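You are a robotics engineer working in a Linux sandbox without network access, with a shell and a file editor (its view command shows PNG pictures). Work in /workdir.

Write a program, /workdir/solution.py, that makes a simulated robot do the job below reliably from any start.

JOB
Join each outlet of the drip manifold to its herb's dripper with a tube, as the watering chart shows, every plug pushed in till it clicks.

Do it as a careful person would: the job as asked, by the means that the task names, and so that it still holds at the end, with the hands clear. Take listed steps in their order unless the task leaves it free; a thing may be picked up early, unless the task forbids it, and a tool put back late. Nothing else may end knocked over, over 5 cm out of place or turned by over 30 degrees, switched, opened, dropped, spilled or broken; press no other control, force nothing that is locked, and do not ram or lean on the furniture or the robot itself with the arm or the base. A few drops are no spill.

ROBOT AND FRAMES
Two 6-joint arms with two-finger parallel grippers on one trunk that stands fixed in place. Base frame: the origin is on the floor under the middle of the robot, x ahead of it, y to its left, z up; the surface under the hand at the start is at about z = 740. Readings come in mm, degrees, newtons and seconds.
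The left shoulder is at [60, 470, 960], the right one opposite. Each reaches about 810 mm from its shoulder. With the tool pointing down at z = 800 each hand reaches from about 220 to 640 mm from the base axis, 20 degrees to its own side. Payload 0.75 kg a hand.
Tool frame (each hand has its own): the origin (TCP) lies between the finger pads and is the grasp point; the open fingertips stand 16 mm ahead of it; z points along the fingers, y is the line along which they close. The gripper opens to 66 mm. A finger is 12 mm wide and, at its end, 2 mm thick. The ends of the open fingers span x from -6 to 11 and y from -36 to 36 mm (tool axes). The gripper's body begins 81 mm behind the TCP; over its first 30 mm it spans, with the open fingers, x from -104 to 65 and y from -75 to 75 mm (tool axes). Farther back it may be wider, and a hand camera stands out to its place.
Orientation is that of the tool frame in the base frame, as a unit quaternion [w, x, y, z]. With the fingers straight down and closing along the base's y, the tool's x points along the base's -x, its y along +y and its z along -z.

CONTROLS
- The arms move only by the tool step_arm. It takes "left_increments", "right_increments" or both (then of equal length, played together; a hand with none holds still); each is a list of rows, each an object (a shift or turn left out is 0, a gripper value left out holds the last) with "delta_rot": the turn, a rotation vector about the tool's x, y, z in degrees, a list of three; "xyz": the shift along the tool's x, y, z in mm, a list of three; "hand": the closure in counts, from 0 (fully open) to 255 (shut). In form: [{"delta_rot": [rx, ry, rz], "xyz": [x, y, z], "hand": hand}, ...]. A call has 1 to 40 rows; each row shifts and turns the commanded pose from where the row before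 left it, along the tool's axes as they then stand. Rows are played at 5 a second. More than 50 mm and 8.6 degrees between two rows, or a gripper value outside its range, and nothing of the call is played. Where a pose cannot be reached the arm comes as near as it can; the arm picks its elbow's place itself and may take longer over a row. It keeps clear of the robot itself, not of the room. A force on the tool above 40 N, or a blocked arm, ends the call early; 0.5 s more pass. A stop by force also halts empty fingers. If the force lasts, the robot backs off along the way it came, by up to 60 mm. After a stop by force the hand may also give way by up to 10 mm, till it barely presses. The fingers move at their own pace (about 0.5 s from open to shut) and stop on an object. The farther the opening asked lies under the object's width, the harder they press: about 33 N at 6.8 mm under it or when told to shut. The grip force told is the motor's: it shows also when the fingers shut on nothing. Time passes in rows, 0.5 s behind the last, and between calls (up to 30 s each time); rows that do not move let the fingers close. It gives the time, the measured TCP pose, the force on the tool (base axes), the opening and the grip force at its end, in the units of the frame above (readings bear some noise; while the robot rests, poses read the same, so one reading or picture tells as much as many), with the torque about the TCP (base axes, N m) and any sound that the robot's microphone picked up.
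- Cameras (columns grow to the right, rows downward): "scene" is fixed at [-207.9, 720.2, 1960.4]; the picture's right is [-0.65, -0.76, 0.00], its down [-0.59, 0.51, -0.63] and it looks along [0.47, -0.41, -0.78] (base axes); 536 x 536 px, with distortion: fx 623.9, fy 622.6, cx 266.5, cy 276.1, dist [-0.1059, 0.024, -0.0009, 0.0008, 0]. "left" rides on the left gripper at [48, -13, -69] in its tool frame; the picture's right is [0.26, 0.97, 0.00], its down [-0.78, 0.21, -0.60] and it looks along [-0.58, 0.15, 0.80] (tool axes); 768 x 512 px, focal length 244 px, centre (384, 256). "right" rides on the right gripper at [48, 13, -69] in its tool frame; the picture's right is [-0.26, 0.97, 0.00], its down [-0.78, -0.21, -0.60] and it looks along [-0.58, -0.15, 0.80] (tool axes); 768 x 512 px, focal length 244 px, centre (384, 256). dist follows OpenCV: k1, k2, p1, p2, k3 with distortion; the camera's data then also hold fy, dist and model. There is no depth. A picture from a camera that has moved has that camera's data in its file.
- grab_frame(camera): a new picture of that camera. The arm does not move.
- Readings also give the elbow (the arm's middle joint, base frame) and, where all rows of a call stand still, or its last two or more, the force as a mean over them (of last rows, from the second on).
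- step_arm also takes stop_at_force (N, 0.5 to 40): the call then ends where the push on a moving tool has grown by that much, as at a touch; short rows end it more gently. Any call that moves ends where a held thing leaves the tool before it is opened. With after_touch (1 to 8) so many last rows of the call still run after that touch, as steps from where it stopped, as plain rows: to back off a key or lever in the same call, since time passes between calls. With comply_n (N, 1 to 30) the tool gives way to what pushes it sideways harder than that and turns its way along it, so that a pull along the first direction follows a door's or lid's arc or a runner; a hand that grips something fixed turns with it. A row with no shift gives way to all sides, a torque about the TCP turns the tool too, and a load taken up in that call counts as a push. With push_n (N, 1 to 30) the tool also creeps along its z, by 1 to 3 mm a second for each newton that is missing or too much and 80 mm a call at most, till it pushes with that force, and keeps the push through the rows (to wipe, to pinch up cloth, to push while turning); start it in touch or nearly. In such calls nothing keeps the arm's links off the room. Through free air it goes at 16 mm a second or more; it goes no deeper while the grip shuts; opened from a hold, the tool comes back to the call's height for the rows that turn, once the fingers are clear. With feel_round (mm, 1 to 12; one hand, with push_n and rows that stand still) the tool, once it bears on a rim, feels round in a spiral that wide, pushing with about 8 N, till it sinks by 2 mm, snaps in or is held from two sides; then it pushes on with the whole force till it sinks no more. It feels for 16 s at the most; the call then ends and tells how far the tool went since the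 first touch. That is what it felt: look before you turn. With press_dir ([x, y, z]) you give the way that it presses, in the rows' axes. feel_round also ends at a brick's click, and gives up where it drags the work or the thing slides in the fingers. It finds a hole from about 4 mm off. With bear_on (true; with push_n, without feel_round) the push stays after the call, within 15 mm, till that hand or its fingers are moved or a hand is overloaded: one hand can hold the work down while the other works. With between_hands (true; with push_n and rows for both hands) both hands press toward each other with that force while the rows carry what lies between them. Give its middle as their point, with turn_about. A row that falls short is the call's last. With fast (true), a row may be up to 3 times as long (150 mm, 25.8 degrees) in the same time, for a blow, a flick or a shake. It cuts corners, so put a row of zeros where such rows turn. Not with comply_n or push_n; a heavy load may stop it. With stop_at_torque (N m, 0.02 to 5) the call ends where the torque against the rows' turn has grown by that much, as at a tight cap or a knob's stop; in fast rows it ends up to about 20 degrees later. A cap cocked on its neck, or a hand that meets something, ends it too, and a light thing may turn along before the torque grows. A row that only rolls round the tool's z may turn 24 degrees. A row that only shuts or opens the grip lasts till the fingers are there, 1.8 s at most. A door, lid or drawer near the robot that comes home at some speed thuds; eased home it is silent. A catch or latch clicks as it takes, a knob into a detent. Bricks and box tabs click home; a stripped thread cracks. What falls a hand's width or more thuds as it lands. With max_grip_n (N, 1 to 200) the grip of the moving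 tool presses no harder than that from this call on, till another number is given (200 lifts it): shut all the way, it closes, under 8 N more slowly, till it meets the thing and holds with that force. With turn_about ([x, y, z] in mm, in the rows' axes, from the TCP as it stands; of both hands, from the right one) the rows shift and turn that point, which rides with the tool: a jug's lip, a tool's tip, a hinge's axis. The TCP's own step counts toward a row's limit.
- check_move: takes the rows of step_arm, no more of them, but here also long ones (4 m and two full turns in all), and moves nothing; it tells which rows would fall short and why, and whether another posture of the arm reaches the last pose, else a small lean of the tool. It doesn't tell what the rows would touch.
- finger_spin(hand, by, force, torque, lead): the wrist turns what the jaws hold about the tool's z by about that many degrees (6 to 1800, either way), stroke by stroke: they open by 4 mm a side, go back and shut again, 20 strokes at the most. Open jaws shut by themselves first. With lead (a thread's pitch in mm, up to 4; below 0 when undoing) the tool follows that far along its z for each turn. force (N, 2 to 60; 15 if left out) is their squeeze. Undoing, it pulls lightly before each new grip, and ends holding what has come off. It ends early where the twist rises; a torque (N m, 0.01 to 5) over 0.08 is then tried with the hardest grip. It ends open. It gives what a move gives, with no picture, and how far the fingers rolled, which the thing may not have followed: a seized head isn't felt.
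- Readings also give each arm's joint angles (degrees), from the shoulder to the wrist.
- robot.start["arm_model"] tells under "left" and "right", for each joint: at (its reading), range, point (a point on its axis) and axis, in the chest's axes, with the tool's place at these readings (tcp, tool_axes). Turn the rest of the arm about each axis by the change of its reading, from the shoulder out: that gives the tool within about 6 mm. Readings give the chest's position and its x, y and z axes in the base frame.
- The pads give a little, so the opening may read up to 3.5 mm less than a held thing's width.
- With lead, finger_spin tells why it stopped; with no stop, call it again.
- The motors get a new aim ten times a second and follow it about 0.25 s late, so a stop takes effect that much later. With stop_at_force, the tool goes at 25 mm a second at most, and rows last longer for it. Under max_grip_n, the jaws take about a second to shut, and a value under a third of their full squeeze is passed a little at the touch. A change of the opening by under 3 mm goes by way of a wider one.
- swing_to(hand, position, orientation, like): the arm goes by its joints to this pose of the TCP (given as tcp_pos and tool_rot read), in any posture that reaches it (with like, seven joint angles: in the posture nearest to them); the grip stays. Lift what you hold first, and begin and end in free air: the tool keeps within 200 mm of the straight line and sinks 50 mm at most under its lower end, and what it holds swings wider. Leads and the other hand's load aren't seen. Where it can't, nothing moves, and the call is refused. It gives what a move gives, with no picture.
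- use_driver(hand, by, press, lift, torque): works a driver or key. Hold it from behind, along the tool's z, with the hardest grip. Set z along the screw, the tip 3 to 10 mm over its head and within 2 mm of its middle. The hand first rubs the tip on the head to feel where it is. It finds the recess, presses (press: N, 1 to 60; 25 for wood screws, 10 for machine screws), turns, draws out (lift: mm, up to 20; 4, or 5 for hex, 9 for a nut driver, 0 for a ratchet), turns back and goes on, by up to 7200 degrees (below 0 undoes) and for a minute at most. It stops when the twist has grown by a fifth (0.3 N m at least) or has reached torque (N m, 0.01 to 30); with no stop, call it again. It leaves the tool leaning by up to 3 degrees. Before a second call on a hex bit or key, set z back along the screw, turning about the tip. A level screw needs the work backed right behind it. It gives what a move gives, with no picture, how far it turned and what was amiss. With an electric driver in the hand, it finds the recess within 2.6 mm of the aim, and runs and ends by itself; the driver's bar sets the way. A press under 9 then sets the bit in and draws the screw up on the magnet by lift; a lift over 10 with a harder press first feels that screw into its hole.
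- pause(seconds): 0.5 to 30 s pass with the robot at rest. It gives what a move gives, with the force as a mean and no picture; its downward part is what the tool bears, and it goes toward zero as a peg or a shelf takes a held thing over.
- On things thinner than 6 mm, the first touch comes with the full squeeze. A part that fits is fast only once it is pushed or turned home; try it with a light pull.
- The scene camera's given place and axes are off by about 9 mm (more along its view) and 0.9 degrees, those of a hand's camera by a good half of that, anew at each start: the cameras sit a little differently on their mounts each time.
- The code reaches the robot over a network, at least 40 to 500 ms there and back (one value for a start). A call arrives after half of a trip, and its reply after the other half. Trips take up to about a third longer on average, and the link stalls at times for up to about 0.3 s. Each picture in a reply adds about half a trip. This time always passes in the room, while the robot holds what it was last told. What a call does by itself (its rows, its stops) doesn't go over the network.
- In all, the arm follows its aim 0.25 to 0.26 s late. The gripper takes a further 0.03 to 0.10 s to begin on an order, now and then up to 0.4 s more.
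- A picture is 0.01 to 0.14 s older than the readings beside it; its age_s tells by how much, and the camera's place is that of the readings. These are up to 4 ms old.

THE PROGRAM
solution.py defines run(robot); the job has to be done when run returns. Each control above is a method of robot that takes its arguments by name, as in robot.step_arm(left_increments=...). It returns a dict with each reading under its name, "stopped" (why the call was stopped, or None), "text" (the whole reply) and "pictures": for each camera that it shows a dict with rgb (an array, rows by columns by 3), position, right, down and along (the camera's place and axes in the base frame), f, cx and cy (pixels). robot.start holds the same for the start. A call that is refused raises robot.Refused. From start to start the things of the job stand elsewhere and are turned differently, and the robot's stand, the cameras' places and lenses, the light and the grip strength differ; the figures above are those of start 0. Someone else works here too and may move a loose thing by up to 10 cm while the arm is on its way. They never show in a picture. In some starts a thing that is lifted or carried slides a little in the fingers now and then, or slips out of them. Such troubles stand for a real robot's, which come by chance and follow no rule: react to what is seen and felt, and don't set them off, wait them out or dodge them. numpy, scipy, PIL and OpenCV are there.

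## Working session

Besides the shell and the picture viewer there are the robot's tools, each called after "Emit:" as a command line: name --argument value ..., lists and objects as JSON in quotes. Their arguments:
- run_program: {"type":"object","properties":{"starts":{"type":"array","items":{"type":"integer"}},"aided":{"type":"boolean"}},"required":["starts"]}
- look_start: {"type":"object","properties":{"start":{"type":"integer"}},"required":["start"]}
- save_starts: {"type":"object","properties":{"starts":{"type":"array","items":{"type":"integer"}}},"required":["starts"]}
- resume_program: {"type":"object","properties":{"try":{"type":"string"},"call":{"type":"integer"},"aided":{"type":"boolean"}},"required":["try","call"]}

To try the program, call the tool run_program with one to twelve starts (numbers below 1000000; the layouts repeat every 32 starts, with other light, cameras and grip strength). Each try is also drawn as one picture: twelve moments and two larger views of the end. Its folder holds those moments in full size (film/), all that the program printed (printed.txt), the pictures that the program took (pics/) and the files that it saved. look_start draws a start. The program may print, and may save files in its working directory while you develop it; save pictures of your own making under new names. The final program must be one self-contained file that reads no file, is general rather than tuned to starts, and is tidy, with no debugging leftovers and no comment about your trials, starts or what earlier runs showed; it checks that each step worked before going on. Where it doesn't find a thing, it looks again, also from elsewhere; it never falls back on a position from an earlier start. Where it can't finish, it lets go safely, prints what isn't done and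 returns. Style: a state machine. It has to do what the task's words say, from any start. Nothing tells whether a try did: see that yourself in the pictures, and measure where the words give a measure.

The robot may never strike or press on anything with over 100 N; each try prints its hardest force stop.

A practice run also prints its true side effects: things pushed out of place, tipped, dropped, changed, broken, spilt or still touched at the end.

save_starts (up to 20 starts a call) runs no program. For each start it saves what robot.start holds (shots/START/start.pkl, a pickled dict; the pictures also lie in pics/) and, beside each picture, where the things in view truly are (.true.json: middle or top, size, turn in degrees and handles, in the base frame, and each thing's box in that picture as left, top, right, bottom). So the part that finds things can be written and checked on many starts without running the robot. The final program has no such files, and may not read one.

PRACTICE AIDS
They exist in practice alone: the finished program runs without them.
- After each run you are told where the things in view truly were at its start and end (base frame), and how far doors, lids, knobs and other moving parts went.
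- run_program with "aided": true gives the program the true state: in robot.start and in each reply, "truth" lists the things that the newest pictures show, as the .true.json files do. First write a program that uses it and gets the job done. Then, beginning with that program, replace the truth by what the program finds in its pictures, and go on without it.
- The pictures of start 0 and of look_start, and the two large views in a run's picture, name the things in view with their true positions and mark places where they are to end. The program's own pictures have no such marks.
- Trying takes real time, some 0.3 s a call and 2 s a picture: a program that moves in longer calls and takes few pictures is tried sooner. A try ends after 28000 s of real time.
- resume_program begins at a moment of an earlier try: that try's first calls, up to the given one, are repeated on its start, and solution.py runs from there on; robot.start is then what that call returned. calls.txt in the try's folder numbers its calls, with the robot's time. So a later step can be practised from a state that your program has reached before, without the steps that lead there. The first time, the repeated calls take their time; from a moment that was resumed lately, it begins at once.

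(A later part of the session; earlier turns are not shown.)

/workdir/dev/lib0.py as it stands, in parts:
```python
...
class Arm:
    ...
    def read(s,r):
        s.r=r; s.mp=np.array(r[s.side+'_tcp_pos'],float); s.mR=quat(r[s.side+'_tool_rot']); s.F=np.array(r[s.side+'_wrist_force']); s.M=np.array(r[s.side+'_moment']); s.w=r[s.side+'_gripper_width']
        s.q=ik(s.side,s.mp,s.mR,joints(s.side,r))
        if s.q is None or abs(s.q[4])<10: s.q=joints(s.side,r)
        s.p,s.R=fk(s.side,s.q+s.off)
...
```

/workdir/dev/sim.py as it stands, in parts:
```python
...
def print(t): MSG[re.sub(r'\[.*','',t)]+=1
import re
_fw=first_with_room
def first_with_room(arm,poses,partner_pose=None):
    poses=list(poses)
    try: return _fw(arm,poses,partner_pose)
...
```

Emit:
run_program --starts '[0,2,5,13,15,16,17,18,19,20,21,22]' --aided true

```text
start 0: the program ran to its end; ended at 767 s after 446 calls; force stops 0; side effects: dl tube0 a is still touched; dl tube0 b is still touched; picture: runs/030_start0/film.png
truly, at the start (base frame, mm): drip tube middle [558.0, 322.0, 743.0]; tube plug middle [476.0, 317.0, 747.0], turned -117.0 degrees; tube plug middle [459.0, 283.0, 747.0], turned -117.0 degrees; drip tube middle [441.0, 471.0, 743.0]; tube plug middle [332.0, 452.0, 747.0], turned -57.0 degrees; tube plug middle [352.0, 420.0, 747.0], turned -57.0 degrees; drip tube middle [617.0, 572.0, 743.0]; tube plug middle [512.0, 543.0, 747.0], turned -64.0 degrees; tube plug middle [528.0, 509.0, 747.0], turned -64.0 degrees; drip tube middle [470.0, -190.0, 743.0]; tube plug middle [391.0, -111.0, 747.0], turned -124.0 degrees; tube plug middle [362.0, -163.0, 747.0], turned -116.0 degrees; drip tube middle [465.0, -244.0, 745.0]; tube plug middle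 [357.0, -236.0, 747.0], turned -85.0 degrees; tube plug middle [359.0, -277.0, 747.0], turned -80.0 degrees; drip tube middle [426.0, -341.0, 743.0]
truly, at the end (base frame, mm): drip tube middle [469.0, -56.0, 949.0]; tube plug middle [448.0, -46.0, 1061.0], turned -5.0 degrees; tube plug middle [532.0, -104.0, 860.0], turned -96.0 degrees; drip tube middle [475.0, 11.0, 913.0]; tube plug middle [439.0, -17.0, 800.0], turned -20.0 degrees; tube plug middle [539.0, 41.0, 830.0], turned -106.0 degrees; drip tube middle [494.0, 42.0, 914.0]; tube plug middle [437.0, 85.0, 800.0], turned -85.0 degrees; tube plug middle [535.0, -30.0, 830.0], turned -81.0 degrees; drip tube middle [470.0, -190.0, 743.0]; tube plug middle [391.0, -111.0, 747.0], turned -124.0 degrees; tube plug middle [362.0, -163.0, 747.0], turned -116.0 degrees; drip tube middle [465.0, -244.0, 745.0]; tube plug middle [357.0, -236.0, 747.0], turned -85.0 degrees; tube plug middle [359.0, -277.0, 747.0], turned -80.0 degrees; drip tube middle [426.0, -341.0, 743.0]
[84] INSERT: the plug has not clicked
[88] INSERT: the plug does not get to its outlet as it sits in the left hand
[134] FETCH: the tube is not where it was
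[148] FETCH: the tube is not where it was
[162] FETCH: the tube is not where it was
[280] TAKE: the hanging plug is not seen
[295] TAKE: the hanging plug is not seen
[323] INSERT: the plug does not get to its dripper as it sits in the right hand
[349] INSERT: the plug does not get to its dripper as it sits in the right hand
[389] INSERT: the plug has not clicked
[402] INSERT: the plug has not clicked
[407] INSERT: the plug does not get to its dripper as it sits in the right hand
[446] INSERT: the plug has not clicked
dev stop
[446] Not done: outlet 1 is not joined to its dripper.
[446] Not done: outlet 2 is not joined to its dripper.
[446] Not done: outlet 4 is not joined to its dripper.
[446] Not done: outlet 5 is not joined to its dripper.
taken [2, 5] [3, 4] calls 446 pics 130 t 767 real 1701

start 2: the program ran to its end; ended at 846 s after 549 calls; force stops 0; side effects: none; picture: runs/030_start2/film.png
truly, at the start (base frame, mm): drip tube middle [536.0, 374.0, 743.0]; tube plug middle [425.0, 378.0, 747.0], turned -59.0 degrees; tube plug middle [444.0, 346.0, 747.0], turned -59.0 degrees; drip tube middle [652.0, 401.0, 743.0]; tube plug middle [550.0, 439.0, 747.0], turned -101.0 degrees; tube plug middle [543.0, 402.0, 747.0], turned -101.0 degrees; drip tube middle [446.0, 426.0, 743.0]; tube plug middle [353.0, 464.0, 747.0], turned -118.0 degrees; tube plug middle [335.0, 431.0, 747.0], turned -118.0 degrees; drip tube middle [473.0, -128.0, 770.0]; tube plug middle [389.0, -70.0, 747.0], turned -104.0 degrees; tube plug middle [378.0, -107.0, 747.0], turned -105.0 degrees; drip tube middle [579.0, -223.0, 743.0]; tube plug middle [478.0, -262.0, 747.0], turned -59.0 degrees; tube plug middle [497.0, -294.0, 747.0], turned -59.0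 degrees; drip tube middle [410.0, -360.0, 743.0]
truly, at the end (base frame, mm): drip tube middle [452.0, 22.0, 872.0]; tube plug middle [525.0, -27.0, 831.0], turned 43.0 degrees; tube plug middle [422.0, 113.0, 800.0], turned -92.0 degrees; drip tube middle [452.0, -37.0, 905.0]; tube plug middle [524.0, -99.0, 831.0], turned 43.0 degrees; tube plug middle [420.0, 45.0, 800.0], turned -97.0 degrees; drip tube middle [479.0, -12.0, 897.0]; tube plug middle [526.0, 45.0, 830.0], turned 51.0 degrees; tube plug middle [419.0, 10.0, 800.0], turned -100.0 degrees; drip tube middle [448.0, 152.0, 858.0]; tube plug middle [530.0, 189.0, 831.0], turned -98.0 degrees; tube plug middle [422.0, 78.0, 800.0], turned -133.0 degrees; drip tube middle [446.0, 210.0, 907.0]; tube plug middle [423.0, 146.0, 800.0], turned 134.0 degrees; tube plug middle [530.0, 260.0, 831.0], turned 98.0 degrees; drip tube middle [505.0, 169.0, 859.0]
[61] TAKE: the plug does not come between the fingers
[81] TAKE: the hanging plug is not seen
[237] INSERT: the plug has not clicked
[240] INSERT: the plug does not get to its dripper as it sits in the right hand
[272] INSERT: the plug has not clicked
[275] INSERT: the plug does not get to its dripper as it sits in the right hand
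taken [0, 1, 2, 3, 4, 5] [0, 1, 2, 3, 4, 5] calls 549 pics 154 t 846 real 2226

start 5: the program ran to its end; ended at 702 s after 503 calls; force stops 0; side effects: none; picture: runs/030_start5/film.png
truly, at the start (base frame, mm): drip tube middle [425.0, 462.0, 743.0]; tube plug middle [318.0, 450.0, 747.0], turned -73.0 degrees; tube plug middle [324.0, 416.0, 747.0], turned -73.0 degrees; drip tube middle [520.0, 505.0, 745.0]; tube plug middle [407.0, 495.0, 747.0], turned -75.0 degrees; tube plug middle [435.0, 434.0, 748.0], turned -63.0 degrees; drip tube middle [403.0, 539.0, 743.0]; tube plug middle [294.0, 547.0, 747.0], turned -84.0 degrees; tube plug middle [298.0, 509.0, 747.0], turned -84.0 degrees; drip tube middle [468.0, -73.0, 748.0]; tube plug middle [402.0, -23.0, 747.0], turned -61.0 degrees; tube plug middle [420.0, -56.0, 747.0], turned -61.0 degrees; drip tube middle [520.0, -169.0, 743.0]; tube plug middle [411.0, -165.0, 747.0], turned -82.0 degrees; tube plug middle [416.0, -202.0, 747.0], turned -82.0 degrees; drip tube middle [458.0, -273.0, 743.0]
truly, at the end (base frame, mm): drip tube middle [487.0, 105.0, 911.0]; tube plug middle [436.0, 168.0, 800.0], turned -93.0 degrees; tube plug middle [512.0, 14.0, 830.0], turned -81.0 degrees; drip tube middle [487.0, 33.0, 911.0]; tube plug middle [438.0, 100.0, 800.0], turned -86.0 degrees; tube plug middle [510.0, -59.0, 830.0], turned -87.0 degrees; drip tube middle [449.0, 48.0, 905.0]; tube plug middle [514.0, 84.0, 830.0], turned 79.0 degrees; tube plug middle [438.0, 67.0, 800.0], turned -96.0 degrees; drip tube middle [502.0, 223.0, 896.0]; tube plug middle [520.0, 301.0, 830.0], turned -44.0 degrees; tube plug middle [435.0, 202.0, 800.0], turned 93.0 degrees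; drip tube middle [455.0, 216.0, 828.0]; tube plug middle [518.0, 229.0, 830.0], turned -65.0 degrees; tube plug middle [437.0, 135.0, 800.0], turned -82.0 degrees; drip tube middle [495.0, 230.0, 881.0]
[309] INSERT: the plug has not clicked
[312] INSERT: the plug does not get to its dripper as it sits in the left hand
[405] TAKE: the hanging plug is not seen
[417] TAKE: the left hand does not get at the hanging plug
taken [0, 1, 2, 3, 4, 5] [0, 1, 2, 3, 4, 5] calls 503 pics 144 t 702 real 1893

start 13: the program ran to its end; ended at 893 s after 640 calls; force stops 0; side effects: none; picture: runs/030_start13/film.png
truly, at the start (base frame, mm): drip tube middle [549.0, 307.0, 743.0]; tube plug middle [462.0, 342.0, 747.0], turned -128.0 degrees; tube plug middle [438.0, 312.0, 747.0], turned -128.0 degrees; drip tube middle [453.0, 365.0, 743.0]; tube plug middle [358.0, 398.0, 747.0], turned -118.0 degrees; tube plug middle [341.0, 365.0, 747.0], turned -118.0 degrees; drip tube middle [440.0, 554.0, 743.0]; tube plug middle [331.0, 540.0, 747.0], turned -73.0 degrees; tube plug middle [343.0, 504.0, 747.0], turned -73.0 degrees; drip tube middle [466.0, -202.0, 743.0]; tube plug middle [357.0, -195.0, 747.0], turned -84.0 degrees; tube plug middle [361.0, -233.0, 747.0], turned -84.0 degrees; drip tube middle [602.0, -283.0, 743.0]; tube plug middle [497.0, -253.0, 747.0], turned -96.0 degrees; tube plug middle [494.0, -291.0, 747.0], turned -96.0 degrees; drip tube middle [476.0, -346.0, 743.0]
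truly, at the end (base frame, mm): drip tube middle [451.0, 196.0, 897.0]; tube plug middle [526.0, 242.0, 830.0], turned -40.0 degrees; tube plug middle [434.0, 107.0, 800.0], turned -97.0 degrees; drip tube middle [463.0, 44.0, 879.0]; tube plug middle [453.0, -27.0, 800.0], turned -80.0 degrees; tube plug middle [532.0, 25.0, 831.0], turned -49.0 degrees; drip tube middle [500.0, 29.0, 913.0]; tube plug middle [534.0, -45.0, 830.0], turned 71.0 degrees; tube plug middle [439.0, 73.0, 800.0], turned -98.0 degrees; drip tube middle [512.0, -26.0, 906.0]; tube plug middle [448.0, 5.0, 800.0], turned -24.0 degrees; tube plug middle [536.0, -117.0, 830.0], turned -33.0 degrees; drip tube middle [484.0, 87.0, 908.0]; tube plug middle [528.0, 169.0, 831.0], turned -85.0 degrees; tube plug middle [444.0, 39.0, 801.0], turned -71.0 degrees; drip tube middle [505.0, 144.0, 863.0]
[27] SURVEY: a word of the chart is hidden
[89] TAKE: the plug sits badly between the fingers
[244] TAKE: two tubes hang from the hand
[277] heard thud
[388] INSERT: the plug has not clicked
[512] TAKE: the plug does not come between the fingers
[536] SWAP: a move was stopped: stopped in row 19 (right hand): the held thing left the tool; the commanded pose is now the measured one
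[581] TAKE: the hanging plug is not seen
[598] TAKE: the hanging plug is not seen
taken [0, 1, 2, 3, 4, 5] [0, 1, 2, 3, 4, 5] calls 640 pics 186 t 893 real 2422

start 15: the program ran to its end; ended at 1224 s after 801 calls; force stops 0; side effects: none; picture: runs/030_start15/film.png
truly, at the start (base frame, mm): drip tube middle [490.0, 323.0, 743.0]; tube plug middle [420.0, 289.0, 747.0], turned -98.0 degrees; tube plug middle [415.0, 252.0, 747.0], turned -98.0 degrees; drip tube middle [650.0, 480.0, 743.0]; tube plug middle [542.0, 466.0, 747.0], turned -73.0 degrees; tube plug middle [553.0, 430.0, 747.0], turned -73.0 degrees; drip tube middle [439.0, 542.0, 743.0]; tube plug middle [330.0, 552.0, 747.0], turned -85.0 degrees; tube plug middle [333.0, 515.0, 747.0], turned -85.0 degrees; drip tube middle [614.0, -199.0, 743.0]; tube plug middle [516.0, -187.0, 747.0], turned -86.0 degrees; tube plug middle [518.0, -225.0, 747.0], turned -87.0 degrees; drip tube middle [412.0, -247.0, 743.0]; tube plug middle [303.0, -249.0, 747.0], turned -79.0 degrees; tube plug middle [311.0, -286.0, 747.0], turned -79.0 degrees; drip tube middle [384.0, -328.0, 743.0]
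truly, at the end (base frame, mm): drip tube middle [430.0, 94.0, 823.0]; tube plug middle [517.0, 136.0, 831.0], turned -8.0 degrees; tube plug middle [454.0, 40.0, 754.0], turned -59.0 degrees; drip tube middle [471.0, 61.0, 913.0]; tube plug middle [514.0, -7.0, 830.0], turned 67.0 degrees; tube plug middle [412.0, 104.0, 800.0], turned 168.0 degrees; drip tube middle [430.0, 103.0, 857.0]; tube plug middle [479.0, 147.0, 751.0], turned -46.0 degrees; tube plug middle [515.0, 65.0, 831.0], turned -69.0 degrees; drip tube middle [441.0, 109.0, 877.0]; tube plug middle [419.0, 171.0, 800.0], turned 41.0 degrees; tube plug middle [467.0, 84.0, 761.0], turned -44.0 degrees; drip tube middle [452.0, -13.0, 911.0]; tube plug middle [512.0, -79.0, 830.0], turned -24.0 degrees; tube plug middle [404.0, 37.0, 800.0], turned -180.0 degrees; drip tube middle [444.0, 137.0, 908.0]
[141] TAKE: the hanging plug is not seen
[167] TAKE: the hanging plug is not seen
[210] INSERT: the plug has not clicked
[261] TAKE: the plug sits badly between the fingers
[290] TAKE: two tubes hang from the hand
[346] TAKE: the plug does not come between the fingers
[372] TAKE: the hanging plug is not seen
[375] heard pop
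[415] INSERT: the plug has not clicked
[427] INSERT: the plug has not clicked
[469] TAKE: the hanging plug is not seen
[491] TAKE: the hanging plug is not seen
[515] TAKE: the hanging plug is not seen
[541] TAKE: the hanging plug is not seen
[612] TAKE: a move was stopped: stopped in row 4 (left hand): the held thing left the tool; the commanded pose is now the measured one
[772] FETCH: no tube is found that can be gripped
[801] FETCH: no tube is found that can be gripped
dev stop
[801] Not done: outlet 2 is not joined to its dripper.
taken [0, 2, 3, 4, 5] [1, 2, 3, 4, 5] calls 801 pics 238 t 1223 real 3121

start 16: the program ran to its end; ended at 627 s after 437 calls; force stops 0; side effects: none; picture: runs/030_start16/film.png
truly, at the start (base frame, mm): drip tube middle [590.0, 347.0, 743.0]; tube plug middle [482.0, 363.0, 747.0], turned -89.0 degrees; tube plug middle [483.0, 325.0, 747.0], turned -89.0 degrees; drip tube middle [462.0, 473.0, 745.0]; tube plug middle [364.0, 426.0, 747.0], turned -55.0 degrees; tube plug middle [381.0, 402.0, 747.0], turned -58.0 degrees; drip tube middle [442.0, 537.0, 749.0]; tube plug middle [341.0, 565.0, 748.0], turned 67.0 degrees; tube plug middle [335.0, 529.0, 747.0], turned 100.0 degrees; drip tube middle [460.0, -186.0, 743.0]; tube plug middle [353.0, -158.0, 747.0], turned -87.0 degrees; tube plug middle [355.0, -196.0, 747.0], turned -87.0 degrees; drip tube middle [466.0, -267.0, 743.0]; tube plug middle [357.0, -259.0, 747.0], turned -84.0 degrees; tube plug middle [361.0, -297.0, 747.0], turned -84.0 degrees; drip tube middle [543.0, -426.0, 743.0]
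truly, at the end (base frame, mm): drip tube middle [474.0, 22.0, 914.0]; tube plug middle [419.0, 67.0, 800.0], turned -101.0 degrees; tube plug middle [510.0, -52.0, 831.0], turned -84.0 degrees; drip tube middle [456.0, -54.0, 915.0]; tube plug middle [412.0, -1.0, 801.0], turned -30.0 degrees; tube plug middle [508.0, -124.0, 830.0], turned -97.0 degrees; drip tube middle [451.0, -14.0, 913.0]; tube plug middle [513.0, 19.0, 830.0], turned 91.0 degrees; tube plug middle [408.0, -34.0, 800.0], turned 100.0 degrees; drip tube middle [454.0, 135.0, 907.0]; tube plug middle [514.0, 92.0, 830.0], turned -86.0 degrees; tube plug middle [427.0, 134.0, 800.0], turned -108.0 degrees; drip tube middle [447.0, 96.0, 911.0]; tube plug middle [415.0, 33.0, 800.0], turned 104.0 degrees; tube plug middle [517.0, 163.0, 830.0], turned 94.0 degrees; drip tube middle [447.0, 168.0, 908.0]
taken [0, 1, 2, 3, 4, 5] [0, 1, 2, 3, 4, 5] calls 437 pics 125 t 627 real 1469

start 17: the program ran to its end; ended at 1118 s after 606 calls; force stops 0; side effects: none; picture: runs/030_start17/film.png
truly, at the start (base frame, mm): drip tube middle [466.0, 291.0, 743.0]; tube plug middle [359.0, 312.0, 747.0], turned -91.0 degrees; tube plug middle [359.0, 274.0, 747.0], turned -91.0 degrees; drip tube middle [497.0, 411.0, 743.0]; tube plug middle [410.0, 478.0, 747.0], turned -118.0 degrees; tube plug middle [392.0, 444.0, 747.0], turned -118.0 degrees; drip tube middle [483.0, 581.0, 743.0]; tube plug middle [382.0, 620.0, 747.0], turned -101.0 degrees; tube plug middle [374.0, 583.0, 747.0], turned -101.0 degrees; drip tube middle [551.0, -129.0, 743.0]; tube plug middle [444.0, -129.0, 747.0], turned -77.0 degrees; tube plug middle [447.0, -166.0, 747.0], turned -82.0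 degrees; drip tube middle [452.0, -133.0, 745.0]; tube plug middle [346.0, -111.0, 747.0], turned -91.0 degrees; tube plug middle [344.0, -156.0, 747.0], turned -87.0 degrees; drip tube middle [450.0, -350.0, 743.0]
truly, at the end (base frame, mm): drip tube middle [575.0, 37.0, 902.0]; tube plug middle [496.0, 92.0, 800.0], turned -35.0 degrees; tube plug middle [610.0, -41.0, 831.0], turned -73.0 degrees; drip tube middle [530.0, 187.0, 914.0]; tube plug middle [583.0, 245.0, 830.0], turned -89.0 degrees; tube plug middle [495.0, 126.0, 800.0], turned -71.0 degrees; drip tube middle [490.0, 259.0, 892.0]; tube plug middle [491.0, 194.0, 800.0], turned 135.0 degrees; tube plug middle [577.0, 317.0, 830.0], turned 131.0 degrees; drip tube middle [572.0, 232.0, 867.0]; tube plug middle [590.0, 173.0, 830.0], turned -79.0 degrees; tube plug middle [491.0, 228.0, 800.0], turned -98.0 degrees; drip tube middle [567.0, 108.0, 889.0]; tube plug middle [603.0, 30.0, 830.0], turned -79.0 degrees; tube plug middle [494.0, 160.0, 800.0], turned -113.0 degrees; drip tube middle [523.0, 99.0, 907.0]
[84] INSERT: the plug has not clicked
[96] INSERT: the plug has not clicked
[102] INSERT: the plug does not get to its outlet as it sits in the left hand
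[407] INSERT: the plug does not get to its dripper as it sits in the left hand
[514] INSERT: the plug does not get to its dripper as it sits in the left hand
[539] TAKE: the plug does not come between the fingers
taken [0, 1, 2, 3, 4, 5] [0, 1, 2, 3, 4, 5] calls 606 pics 168 t 1118 real 2855

start 18: the program ran to its end; ended at 668 s after 448 calls; force stops 0; side effects: none; picture: runs/030_start18/film.png
truly, at the start (base frame, mm): drip tube middle [394.0, 248.0, 743.0]; tube plug middle [316.0, 324.0, 747.0], turned -124.0 degrees; drip tube middle [498.0, 407.0, 743.0]; tube plug middle [389.0, 406.0, 747.0], turned -79.0 degrees; tube plug middle [396.0, 369.0, 747.0], turned -79.0 degrees; drip tube middle [401.0, 446.0, 743.0]; tube plug middle [292.0, 447.0, 747.0], turned -80.0 degrees; tube plug middle [299.0, 410.0, 747.0], turned -81.0 degrees; drip tube middle [419.0, -82.0, 743.0]; tube plug middle [314.0, -116.0, 747.0], turned -53.0 degrees; tube plug middle [336.0, -146.0, 747.0], turned -53.0 degrees; drip tube middle [470.0, -333.0, 743.0]; tube plug middle [379.0, -272.0, 747.0], turned -114.0 degrees; tube plug middle [364.0, -307.0, 747.0], turned -114.0 degrees; drip tube middle [391.0, -379.0, 743.0]; tube plug middle [296.0, -326.0, 747.0], turned -109.0 degrees
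truly, at the end (base frame, mm): drip tube middle [473.0, 22.0, 911.0]; tube plug middle [420.0, -13.0, 800.0], turned -79.0 degrees; tube plug middle [537.0, 45.0, 830.0], turned -77.0 degrees; drip tube middle [481.0, 48.0, 910.0]; tube plug middle [545.0, -26.0, 830.0], turned 91.0 degrees; tube plug middle [409.0, 88.0, 800.0], turned 170.0 degrees; drip tube middle [483.0, -29.0, 912.0]; tube plug middle [416.0, 20.0, 800.0], turned -77.0 degrees; tube plug middle [551.0, -97.0, 830.0], turned -79.0 degrees; drip tube middle [429.0, 204.0, 899.0]; tube plug middle [405.0, 121.0, 800.0], turned 125.0 degrees; tube plug middle [516.0, 261.0, 830.0], turned 96.0 degrees; drip tube middle [492.0, 164.0, 844.0]; tube plug middle [530.0, 117.0, 830.0], turned -78.0 degrees; tube plug middle [402.0, 155.0, 800.0], turned -96.0 degrees; drip tube middle [436.0, 129.0, 903.0]
taken [0, 1, 2, 3, 4, 5] [0, 1, 2, 3, 4, 5] calls 448 pics 125 t 668 real 1628

start 19: the program ran to its end; ended at 933 s after 663 calls; force stops 0; side effects: none; picture: runs/030_start19/film.png
truly, at the start (base frame, mm): drip tube middle [465.0, 358.0, 743.0]; tube plug middle [358.0, 376.0, 747.0], turned -89.0 degrees; tube plug middle [358.0, 338.0, 747.0], turned -89.0 degrees; drip tube middle [589.0, 396.0, 743.0]; tube plug middle [495.0, 452.0, 747.0], turned -111.0 degrees; tube plug middle [482.0, 417.0, 747.0], turned -111.0 degrees; drip tube middle [488.0, 485.0, 743.0]; tube plug middle [396.0, 541.0, 747.0], turned -114.0 degrees; tube plug middle [381.0, 507.0, 747.0], turned -114.0 degrees; drip tube middle [488.0, -165.0, 743.0]; tube plug middle [406.0, -91.0, 747.0], turned -115.0 degrees; tube plug middle [390.0, -125.0, 747.0], turned -115.0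 degrees; drip tube middle [452.0, -308.0, 743.0]; tube plug middle [381.0, -226.0, 747.0], turned -129.0 degrees; tube plug middle [357.0, -256.0, 747.0], turned -129.0 degrees; drip tube middle [466.0, -411.0, 743.0]
truly, at the end (base frame, mm): drip tube middle [444.0, 32.0, 913.0]; tube plug middle [399.0, 9.0, 800.0], turned -73.0 degrees; tube plug middle [505.0, 51.0, 830.0], turned -73.0 degrees; drip tube middle [465.0, 72.0, 906.0]; tube plug middle [395.0, 110.0, 800.0], turned -24.0 degrees; tube plug middle [505.0, -20.0, 830.0], turned -87.0 degrees; drip tube middle [453.0, -18.0, 911.0]; tube plug middle [505.0, -93.0, 830.0], turned 106.0 degrees; tube plug middle [397.0, 42.0, 800.0], turned 153.0 degrees; drip tube middle [423.0, 207.0, 905.0]; tube plug middle [505.0, 267.0, 830.0], turned -75.0 degrees; tube plug middle [394.0, 144.0, 800.0], turned -94.0 degrees; drip tube middle [418.0, 168.0, 884.0]; tube plug middle [504.0, 195.0, 830.0], turned -72.0 degrees; tube plug middle [397.0, 77.0, 800.0], turned -48.0 degrees; drip tube middle [458.0, 188.0, 876.0]
[120] TAKE: the plug does not come between the fingers
[135] TAKE: the hanging plug is not seen
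[163] TAKE: the hanging plug is not seen
[185] TAKE: the hanging plug is not seen
[250] INSERT: the plug has not clicked
[254] INSERT: the plug does not get to its outlet as it sits in the left hand
[330] TAKE: the hanging plug is not seen
[537] INSERT: the plug has not clicked
[541] INSERT: the plug does not get to its outlet as it sits in the left hand
taken [0, 1, 2, 3, 4, 5] [0, 1, 2, 3, 4, 5] calls 663 pics 190 t 932 real 2550

start 20: the program ran to its end; ended at 1245 s after 779 calls; force stops 0; side effects: none; picture: runs/030_start20/film.png
truly, at the start (base frame, mm): drip tube middle [406.0, 358.0, 747.0]; tube plug middle [305.0, 398.0, 747.0], turned -101.0 degrees; tube plug middle [298.0, 361.0, 747.0], turned -101.0 degrees; drip tube middle [506.0, 432.0, 743.0]; tube plug middle [399.0, 412.0, 747.0], turned -69.0 degrees; tube plug middle [412.0, 376.0, 747.0], turned -69.0 degrees; drip tube middle [535.0, 514.0, 743.0]; tube plug middle [435.0, 558.0, 747.0], turned -104.0 degrees; tube plug middle [426.0, 521.0, 747.0], turned -104.0 degrees; drip tube middle [505.0, -103.0, 787.0]; tube plug middle [416.0, -104.0, 747.0], turned -80.0 degrees; tube plug middle [423.0, -141.0, 747.0], turned -80.0 degrees; drip tube middle [537.0, -247.0, 743.0]; tube plug middle [428.0, -245.0, 747.0], turned -81.0 degrees; tube plug middle [434.0, -283.0, 747.0], turned -81.0 degrees; drip tube middle [538.0, -341.0, 743.0]
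truly, at the end (base frame, mm): drip tube middle [488.0, 4.0, 913.0]; tube plug middle [443.0, -7.0, 800.0], turned -86.0 degrees; tube plug middle [545.0, 44.0, 830.0], turned -101.0 degrees; drip tube middle [505.0, 37.0, 914.0]; tube plug middle [439.0, 94.0, 801.0], turned -89.0 degrees; tube plug middle [545.0, -28.0, 830.0], turned -91.0 degrees; drip tube middle [509.0, -20.0, 910.0]; tube plug middle [442.0, 26.0, 800.0], turned -83.0 degrees; tube plug middle [544.0, -100.0, 831.0], turned -99.0 degrees; drip tube middle [492.0, 189.0, 912.0]; tube plug middle [437.0, 128.0, 800.0], turned -147.0 degrees; tube plug middle [546.0, 260.0, 831.0], turned 96.0 degrees; drip tube middle [517.0, 163.0, 871.0]; tube plug middle [437.0, 162.0, 800.0], turned 96.0 degrees; tube plug middle [545.0, 116.0, 830.0], turned 96.0 degrees; drip tube middle [473.0, 120.0, 910.0]
[182] INSERT: the plug has not clicked
[185] INSERT: the plug does not get to its dripper as it sits in the right hand
[261] TAKE: no hanging plug is found
[292] TAKE: the hanging plug does not come to rest
[323] TAKE: the hanging plug does not come to rest
[342] TAKE: the hanging plug is not seen
[456] TAKE: the plug does not come between the fingers
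[547] TAKE: the hanging plug is not seen
[568] TAKE: the hanging plug is not seen
[596] TAKE: the hanging plug is not seen
[612] TAKE: the hanging plug is not seen
[651] TAKE: two tubes hang from the hand
[693] INSERT: the plug does not get to its dripper as it sits in the left hand
[741] TAKE: the hanging plug is not seen
taken [0, 1, 2, 3, 4, 5] [0, 1, 2, 3, 4, 5] calls 779 pics 234 t 1245 real 3512

start 21: the program ran to its end; ended at 602 s after 422 calls; force stops 0; side effects: none; picture: runs/030_start21/film.png
truly, at the start (base frame, mm): drip tube middle [398.0, 305.0, 743.0]; tube plug middle [294.0, 272.0, 747.0], turned -62.0 degrees; tube plug middle [312.0, 238.0, 747.0], turned -62.0 degrees; drip tube middle [662.0, 473.0, 743.0]; tube plug middle [555.0, 454.0, 747.0], turned -69.0 degrees; tube plug middle [568.0, 418.0, 747.0], turned -70.0 degrees; drip tube middle [446.0, 487.0, 743.0]; tube plug middle [338.0, 473.0, 747.0], turned -73.0 degrees; tube plug middle [349.0, 437.0, 747.0], turned -73.0 degrees; drip tube middle [426.0, -298.0, 743.0]; tube plug middle [350.0, -219.0, 747.0], turned -125.0 degrees; tube plug middle [328.0, -250.0, 747.0], turned -126.0 degrees; drip tube middle [601.0, -306.0, 744.0]; tube plug middle [512.0, -247.0, 748.0], turned 44.0 degrees; tube plug middle [528.0, -225.0, 748.0], turned 51.0 degrees; drip tube middle [520.0, -326.0, 747.0]
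truly, at the end (base frame, mm): drip tube middle [492.0, 76.0, 913.0]; tube plug middle [436.0, 127.0, 800.0], turned -71.0 degrees; drip tube middle [475.0, -16.0, 908.0]; tube plug middle [446.0, 60.0, 800.0], turned -85.0 degrees; drip tube middle [484.0, 45.0, 915.0]; tube plug middle [450.0, 27.0, 800.0], turned -76.0 degrees; tube plug middle [535.0, 68.0, 830.0], turned -80.0 degrees; drip tube middle [514.0, 189.0, 861.0]; tube plug middle [534.0, 139.0, 830.0], turned -80.0 degrees; tube plug middle [427.0, 194.0, 800.0], turned -92.0 degrees; drip tube middle [455.0, 225.0, 909.0]; tube plug middle [431.0, 161.0, 800.0], turned 113.0 degrees; tube plug middle [531.0, 284.0, 830.0], turned 98.0 degrees; drip tube middle [463.0, 159.0, 908.0]; tube plug middle [532.0, 212.0, 830.0], turned -79.0 degrees; tube plug middle [441.0, 93.0, 800.0], turned -58.0 degrees
taken [0, 1, 2, 3, 4, 5] [0, 1, 2, 3, 4, 5] calls 422 pics 119 t 602 real 1425

start 22: the program ran to its end; ended at 1039 s after 605 calls; force stops 0; side effects: none; picture: runs/030_start22/film.png
truly, at the start (base frame, mm): drip tube middle [646.0, 376.0, 745.0]; tube plug middle [537.0, 365.0, 747.0], turned -74.0 degrees; tube plug middle [550.0, 323.0, 747.0], turned -71.0 degrees; drip tube middle [575.0, 389.0, 744.0]; tube plug middle [482.0, 445.0, 747.0], turned -109.0 degrees; tube plug middle [468.0, 410.0, 747.0], turned -111.0 degrees; drip tube middle [625.0, 527.0, 743.0]; tube plug middle [517.0, 539.0, 747.0], turned -86.0 degrees; tube plug middle [519.0, 501.0, 747.0], turned -86.0 degrees; drip tube middle [505.0, -165.0, 743.0]; tube plug middle [401.0, -140.0, 747.0], turned -61.0 degrees; tube plug middle [419.0, -173.0, 747.0], turned -61.0 degrees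; drip tube middle [675.0, -323.0, 743.0]; tube plug middle [588.0, -258.0, 747.0], turned -116.0 degrees; tube plug middle [571.0, -292.0, 747.0], turned -116.0 degrees; drip tube middle [533.0, -431.0, 743.0]
truly, at the end (base frame, mm): drip tube middle [488.0, -55.0, 910.0]; tube plug middle [451.0, 24.0, 801.0], turned 76.0 degrees; tube plug middle [551.0, -120.0, 831.0], turned -110.0 degrees; drip tube middle [499.0, -22.0, 911.0]; tube plug middle [562.0, 23.0, 830.0], turned 71.0 degrees; tube plug middle [450.0, -9.0, 800.0], turned -98.0 degrees; drip tube middle [494.0, 18.0, 910.0]; tube plug middle [557.0, -48.0, 830.0], turned 64.0 degrees; tube plug middle [450.0, 93.0, 800.0], turned -98.0 degrees; drip tube middle [486.0, 147.0, 840.0]; tube plug middle [451.0, 59.0, 800.0], turned 117.0 degrees; tube plug middle [574.0, 167.0, 830.0], turned 161.0 degrees; drip tube middle [499.0, 192.0, 909.0]; tube plug middle [579.0, 238.0, 830.0], turned -91.0 degrees; tube plug middle [450.0, 127.0, 800.0], turned -94.0 degrees; drip tube middle [499.0, 172.0, 839.0]
[172] TAKE: two tubes hang from the hand
[278] INSERT: the plug has not clicked
[335] FETCH: the right arm does not reach [ 626. -301.  754.]
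[371] TAKE: the hanging plug is not seen
[396] TAKE: the plug sits badly between the fingers
[443] TAKE: the fingers have not shut on the plug
[488] FETCH: the right arm does not reach [ 647. -268.  755.]
[515] FETCH: the fingers have not shut on one tube
taken [0, 1, 2, 3, 4, 5] [0, 1, 2, 3, 4, 5] calls 605 pics 162 t 1039 real 2485
```

```bash
cd /workdir/dev; python takes.py 030 x | cut -c1-130; python takes.py 030 | grep -c ok; grep -h "PUSH" ../runs/030_start*/out.txt | grep -c "15  snap"; for f in ../runs/030_start*/out.txt; do grep -H "PUSH" $f | grep -v "15  snap" | sed 's/.*030_start//; s/.out.txt: *PUSH//; s/  */ /g'; done
```

```text
0 SWA gP l76 n=16 [275 -9 954] [-13 33] lean 21 -> the hanging plug is not seen
0 REC gP l83 n=11 [375 -66 941] [ -9 100] lean 88 -> the hanging plug is not seen
2 FET gP r17 n=19 [408 1 942] [-9 17] lean 11 -> the plug does not come betwe
2 REC gP r26 n=16 [414 27 946] [-12 16] lean 12 -> the hanging plug is not seen
5 FET gP l111 n=13 [336 -93 993] [-39 -27] lean 28 -> the hanging plug is not seen
5 REC gP l117 n=8 [341 -86 994] [-21 70] lean 47 -> the left hand does not get a
13 FET gP r30 n=15 [349 -30 940] [-42 56] lean 45 -> the plug sits badly between 
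13 SWA gP l76 n=3 [319 16 987] [ 29 -45] lean 32 -> two tubes hang from the hand
13 FET gP l141 n=19 [420 -3 929] [55 10] lean 34 -> the plug does not come betwe
13 INS gT l165 n=13 [361 210 906] [21 34] lean 23 -> the hanging plug is not seen
13 REC gT l170 n=13 [364 210 903] [20 20] lean 16 -> the hanging plug is not seen
15 SWA gP l40 n=18 [333 12 964] [-25 -17] lean 18 -> the hanging plug is not seen
15 REC gP l48 n=22 [350 8 959] [-31 -10] lean 19 -> the hanging plug is not seen
15 FET gP r76 n=17 [359 -7 933] [-76 42] lean 61 -> the plug sits badly between 
15 SWA gP l92 n=3 [275 -22 979] [-24 31] lean 23 -> two tubes hang from the hand
15 FET gP l101 n=19 [381 18 934] [ 4 -18] lean 11 -> the plug does not come betwe
15 REC gP l110 n=22 [398 -2 935] [ 0 -21] lean 12 -> the hanging plug is not seen
15 FET gT l138 n=13 [ 345 6 1012] [-1 8] lean 5 -> the hanging plug is not seen
15 REC gT l144 n=18 [350 -12 980] [-17 25] lean 18 -> the hanging plug is not seen
15 REC gT l152 n=20 [ 330 15 1024] [-17 39] lean 25 -> the hanging plug is not seen
15 REC gT l161 n=22 [358 -36 970] [-36 17] lean 23 -> the hanging plug is not seen
15 INS gT l183 n=16 [349 162 910] [38 36] lean 32 -> a move was stopped: stopped 
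17 SWA gT l141 n=19 [354 -39 944] [-34 -10] lean 21 -> the plug does not come betwe
19 FET gP r32 n=19 [386 -12 936] [ 3 17] lean 10 -> the plug does not come betwe
19 REC gP r41 n=11 [402 10 942] [ 0 11] lean 6 -> the hanging plug is not seen
19 REC gP r46 n=24 [372 -10 957] [ 7 16] lean 10 -> the hanging plug is not seen
19 REC gP r57 n=18 [379 68 891] [-5 14] lean 9 -> the hanging plug is not seen
19 FET gT r93 n=22 [349 4 972] [-6 12] lean 8 -> the hanging plug is not seen
20 FET gT l71 n=9  -> no hanging plug is found
20 REC gT l75 n=27 [420 -85 993] [ 9 42] lean 26 -> the hanging plug does not co
20 REC gT l88 n=27 [396 -71 996] [17 35] lean 23 -> the hanging plug does not co
20 REC gT l101 n=15 [ 426 -31 1009] [ -6 -22] lean 13 -> the hanging plug is not seen
20 FET gT l131 n=19 [350 -2 967] [-10 -12] lean 9 -> the plug does not come betwe
20 FET gT l159 n=17 [357 -99 913] [-75 62] lean 77 -> the hanging plug is not seen
20 REC gT l167 n=17 [374 -98 916] [-91 5] lean 66 -> the hanging plug is not seen
20 REC gT l175 n=24 [ 358 13 1100] [ 74 -67] lean 90 -> the hanging plug is not seen
20 REC gT l186 n=11 [403 -36 971] [-62 62] lean 61 -> the hanging plug is not seen
20 FET gT l196 n=9 [ 357 -7 1092] [20 50] lean 33 -> two tubes hang from the hand
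20 INS gT l220 n=13 [370 195 908] [13 18] lean 13 -> the hanging plug is not seen
22 FET gT r48 n=3 [344 -2 968] [ 1 14] lean 8 -> two tubes hang from the hand
22 FET gT l93 n=13 [344 2 985] [ 2 24] lean 14 -> the hanging plug is not seen
22 REC gT l99 n=21 [356 -21 957] [-31 19] lean 21 -> the plug sits badly between 
22 INS gT l118 n=14 [389 143 912] [58 0] lean 36 -> the fingers have not shut on
121
129
0 l o 15 ---- before [-0.2 -3.6 -0.7] after [-18.8 -17.1 -19.4] [ 7.4 0.1 16.6] 61 az -1
0 r d 15 ---- before [ 1.1 1.4 -0.2] after [-0.3 -0.3 -4.8] [ 5.5 -0.2 7.2] 55 az 57
0 r d hard ---- before [-0.3 -0.3 -4.8] after [-0.1 -0.2 -4.8] [ 5.5 -0.2 7.2] 55 az 58
0 r d hard ---- before [-0.1 -0.2 -4.8] after [ 0.1 -0.3 -5. ] [ 5.5 -0.2 7.2] 55 az 58
0 r d 15 NOTSTOPPED ---- before [ 1.8 0.5 -0.2] after [-1.5 -0.2 -4.8] [ 5.2 -0.1 4.9] 42 az 55
0 r d hard ---- before [-1.5 -0.2 -4.8] after [-2. -0.4 -5.5] [ 5.2 -0.1 4.9] 42 az 54
0 r d hard ---- before [-2. -0.4 -5.5] after [-2.1 -0.4 -6.1] [ 5.2 -0.1 4.9] 42 az 54
0 r d 15 NOTSTOPPED ---- before [ 0.5 0.7 -0.2] after [ 1.3 0.4 -6. ] [ 5.6 -0.2 4.8] 43 az 57
0 r d hard ---- before [ 1.3 0.4 -6. ] after [-1.3 0.7 -6.4] [ 5.6 -0.2 4.8] 43 az 56
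0 r d hard ---- before [-1.3 0.7 -6.4] after [-1.6 0.8 -7.3] [ 5.6 -0.2 4.8] 43 az 56
13 r d 15 ---- before [ 0.7 1.9 -0.7] after [ 4.4 1.1 -7.3] [ 6.8 -0.3 4.5] 54 az 62
13 r d hard ---- before [ 4.4 1.1 -7.3] after [ 2.8 1.4 -6.5] [ 6.8 -0.3 4.5] 54 az 62
13 r d hard snap before [ 2.8 1.4 -6.5] after [ 1.4 1.4 -9.7] [ 6.8 -0.3 4.5] 54 az 62
13 l o 15 NOTSTOPPED ---- before [ 1.3 -2.8 -0.1] after [-2.7 -6.6 -1.9] [ 8.5 -0. 2.7] 67 az 8
15 l o 15 ---- before [ 1.3 -2. -0.4] after [ 11.3 0.7 -11.2] [7. 0.1 4.7] 66 az -7
15 l o 15 ---- before [ 0.9 -2.4 -0.3] after [ 9.2 -0.8 -8.7] [5.8 0.1 5.8] 69 az -7
15 l o 15 ---- before [ 1.5 -0.9 -0.6] after [ 7.7 -0.4 -8.4] [5.2 0. 5.4] 66 az -7
17 l o 15 ---- before [ 0.1 -2.4 -1.1] after [-13.1 -4.9 -16.9] [ 5.9 0.3 14.8] 65 az 1
17 l o 15 ---- before [ 1.2 -2.8 -1.6] after [-12.7 -8.3 -17.9] [ 5.6 0.3 13.2] 69 az 1
18 l o 15 ---- before [ 1.2 -1.9 -0.5] after [-1.7 -0.1 -6.7] [4.7 0.2 7.3] 61 az 7
18 l o hard ---- before [-1.7 -0.1 -6.7] after [-1.1 0.2 -6.8] [4.7 0.2 7.3] 61 az 7
18 l o hard snap before [-1.1 0.2 -6.8] after [ 0.2 1.2 -12.6] [4.7 0.2 7.3] 61 az 6
19 l o 15 ---- before [-0.6 -0.2 -2. ] after [ -6.6 -4.5 -20.7] [ 5.6 0.4 15.5] 64 az 3
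19 l o 15 ---- before [ 1.1 -1.8 -2.3] after [-13.4 -12.6 -24.2] [ 7.7 0.3 10. ] 57 az 2
2 r d 15 ---- before [ 1.2 0.1 -1.4] after [ 4.7 -0.6 -8.9] [ 7.8 -0.3 8. ] 59 az 64
2 r d hard ---- before [ 4.7 -0.6 -8.9] after [ 3.9 -0.6 -8.9] [ 7.8 -0.3 8. ] 59 az 64
2 r d hard snap before [ 3.9 -0.6 -8.9] after [ 3.1 -0.4 -10.7] [ 7.8 -0.3 8. ] 59 az 64
2 r d 15 ---- before [ 1.3 0.3 -2.6] after [ 7.3 -0.2 -8.2] [ 5.7 -0.2 5.1] 60 az 60
2 r d hard ---- before [ 7.3 -0.2 -8.2] after [ 7.6 -0. -8.3] [ 5.7 -0.2 5.1] 60 az 60
2 r d 15 ---- before [ 0.4 -1.6 -2.5] after [ 11.2 15.5 -19.7] [ 5.7 -0.1 4.6] 61 az 59
2 l d 15 ---- before [ 3. -0.2 0.5] after [ 3.7 -1.6 -5.7] [5.6 0.2 4.1] 53 az -60
2 l d hard ---- before [ 3.7 -1.6 -5.7] after [ 4. -1.5 -6. ] [5.6 0.2 4.1] 53 az -60
2 l d hard snap before [ 4. -1.5 -6. ] after [ 4.5 -2. -11.1] [5.6 0.2 4.1] 53 az -60
20 r d 15 ---- before [ 1. 1.1 -1.1] after [ 1.3 1.3 -8.6] [ 5.3 -0.1 4.1] 53 az 60
20 r d hard ---- before [ 1.3 1.3 -8.6] after [ 1.3 1.4 -8.6] [ 5.3 -0.1 4.1] 53 az 60
20 r d hard ---- before [ 1.3 1.4 -8.6] after [ 1.8 1.4 -8.8] [ 5.3 -0.1 4.1] 53 az 60
20 r d 15 ---- before [ 1. -1.9 0.5] after [ 1.4 1. -9. ] [ 5.1 -0.2 3. ] 52 az 61
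20 r d hard ---- before [ 1.4 1. -9. ] after [ 1.5 1.2 -9. ] [ 5.1 -0.2 3. ] 52 az 61
20 r d hard snap before [ 1.5 1.2 -9. ] after [ 1.6 1.6 -9.9] [ 5.1 -0.2 3. ] 52 az 61
22 l d 15 ---- before [ 0.8 1. -0.5] after [ 3.5 2.4 -5.8] [6.5 0.1 6.4] 58 az -62
22 l d hard ---- before [ 3.5 2.4 -5.8] after [ 3.6 2.4 -5.8] [6.5 0.1 6.4] 58 az -62
22 l d hard ---- before [ 3.6 2.4 -5.8] after [ 3.9 2.4 -6.1] [6.5 0.1 6.4] 58 az -62
5 l d 15 ---- before [ 0.1 1.6 -1.3] after [ -7.8 -1.9 -10.6] [6.4 0.1 2.8] 56 az -61
```

```bash
cd /workdir/dev; cat > t9.py <<'EOF'
import re,glob,sys
# last picture of each TAKE that failed with the given text
out=[]
for f in sorted(glob.glob(f'/workdir/runs/{sys.argv[1]}_start*/out.txt'),key=lambda f:int(f.split('start')[1].split('/')[0])):
    for p in re.split(r'^== ',open(f).read(),flags=re.M)[1:]:
        if sys.argv[2] in p:
            pics=re.findall(r'PIC (\d+)',p); out.append(f"{sys.argv[1]}_{f.split('start')[1].split('/')[0]}:{pics[-1]}")
            print(out[-1],len(pics),'merged',p.count('merged'),file=sys.stderr,end='; ')
print(*out)
EOF
cat m4.py; python m4.py 5 0.4 $(python t9.py 030 "is not seen")
```

```text
import cv2,sys,numpy as np,glob
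# m4.py ncols scale run:ordinal ...
n=int(sys.argv[1]); sc=float(sys.argv[2]); ims=[]
for a in sys.argv[3:]:
    if ':' in a: run,a=a.split(':')
    d=glob.glob(f'/workdir/runs/{run.replace("_","_start")}')[0]
    fs=[f for f in sorted(glob.glob(f'{d}/pics/*.png'),key=lambda f:int(f.split('/')[-1].split('_')[0])) if '/000_' not in f]
    im=cv2.imread(fs[int(a)])[::-1,::-1]
    im=cv2.resize(im,None,fx=sc,fy=sc,interpolation=cv2.INTER_AREA if sc<1 else cv2.INTER_CUBIC)
    cv2.putText(im,f'{run}:{a}',(5,20),0,0.6,(0,255,255),2); ims.append(im)
while len(ims)%n: ims.append(ims[0]*0)
cv2.imwrite('/workdir/dev/m.png',np.vstack([np.hstack(ims[i:i+n]) for i in range(0,len(ims),n)]))030_0:82 7 merged 1; 030_0:87 5 merged 0; 030_2:32 7 merged 1; 030_5:116 6 merged 0; 030_13:169 5 merged 1; 030_13:174 5 merged 1; 030_15:47 8 merged 2; 030_15:57 10 merged 4; 030_15:119 10 merged 4; 030_15:143 6 merged 0; 030_15:151 8 merged 2; 030_15:160 9 merged 2; 030_15:170 10 merged 4; 030_19:45 5 merged 0; 030_19:56 11 merged 4; 030_19:64 8 merged 2; 030_19:102 10 merged 4; 030_20:107 7 merged 0; 030_20:166 8 merged 0; 030_20:174 8 merged 0; 030_20:185 11 merged 0; 030_20:190 5 merged 0; 030_20:224 5 merged 1; 030_22:98 6 merged 0; 
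```

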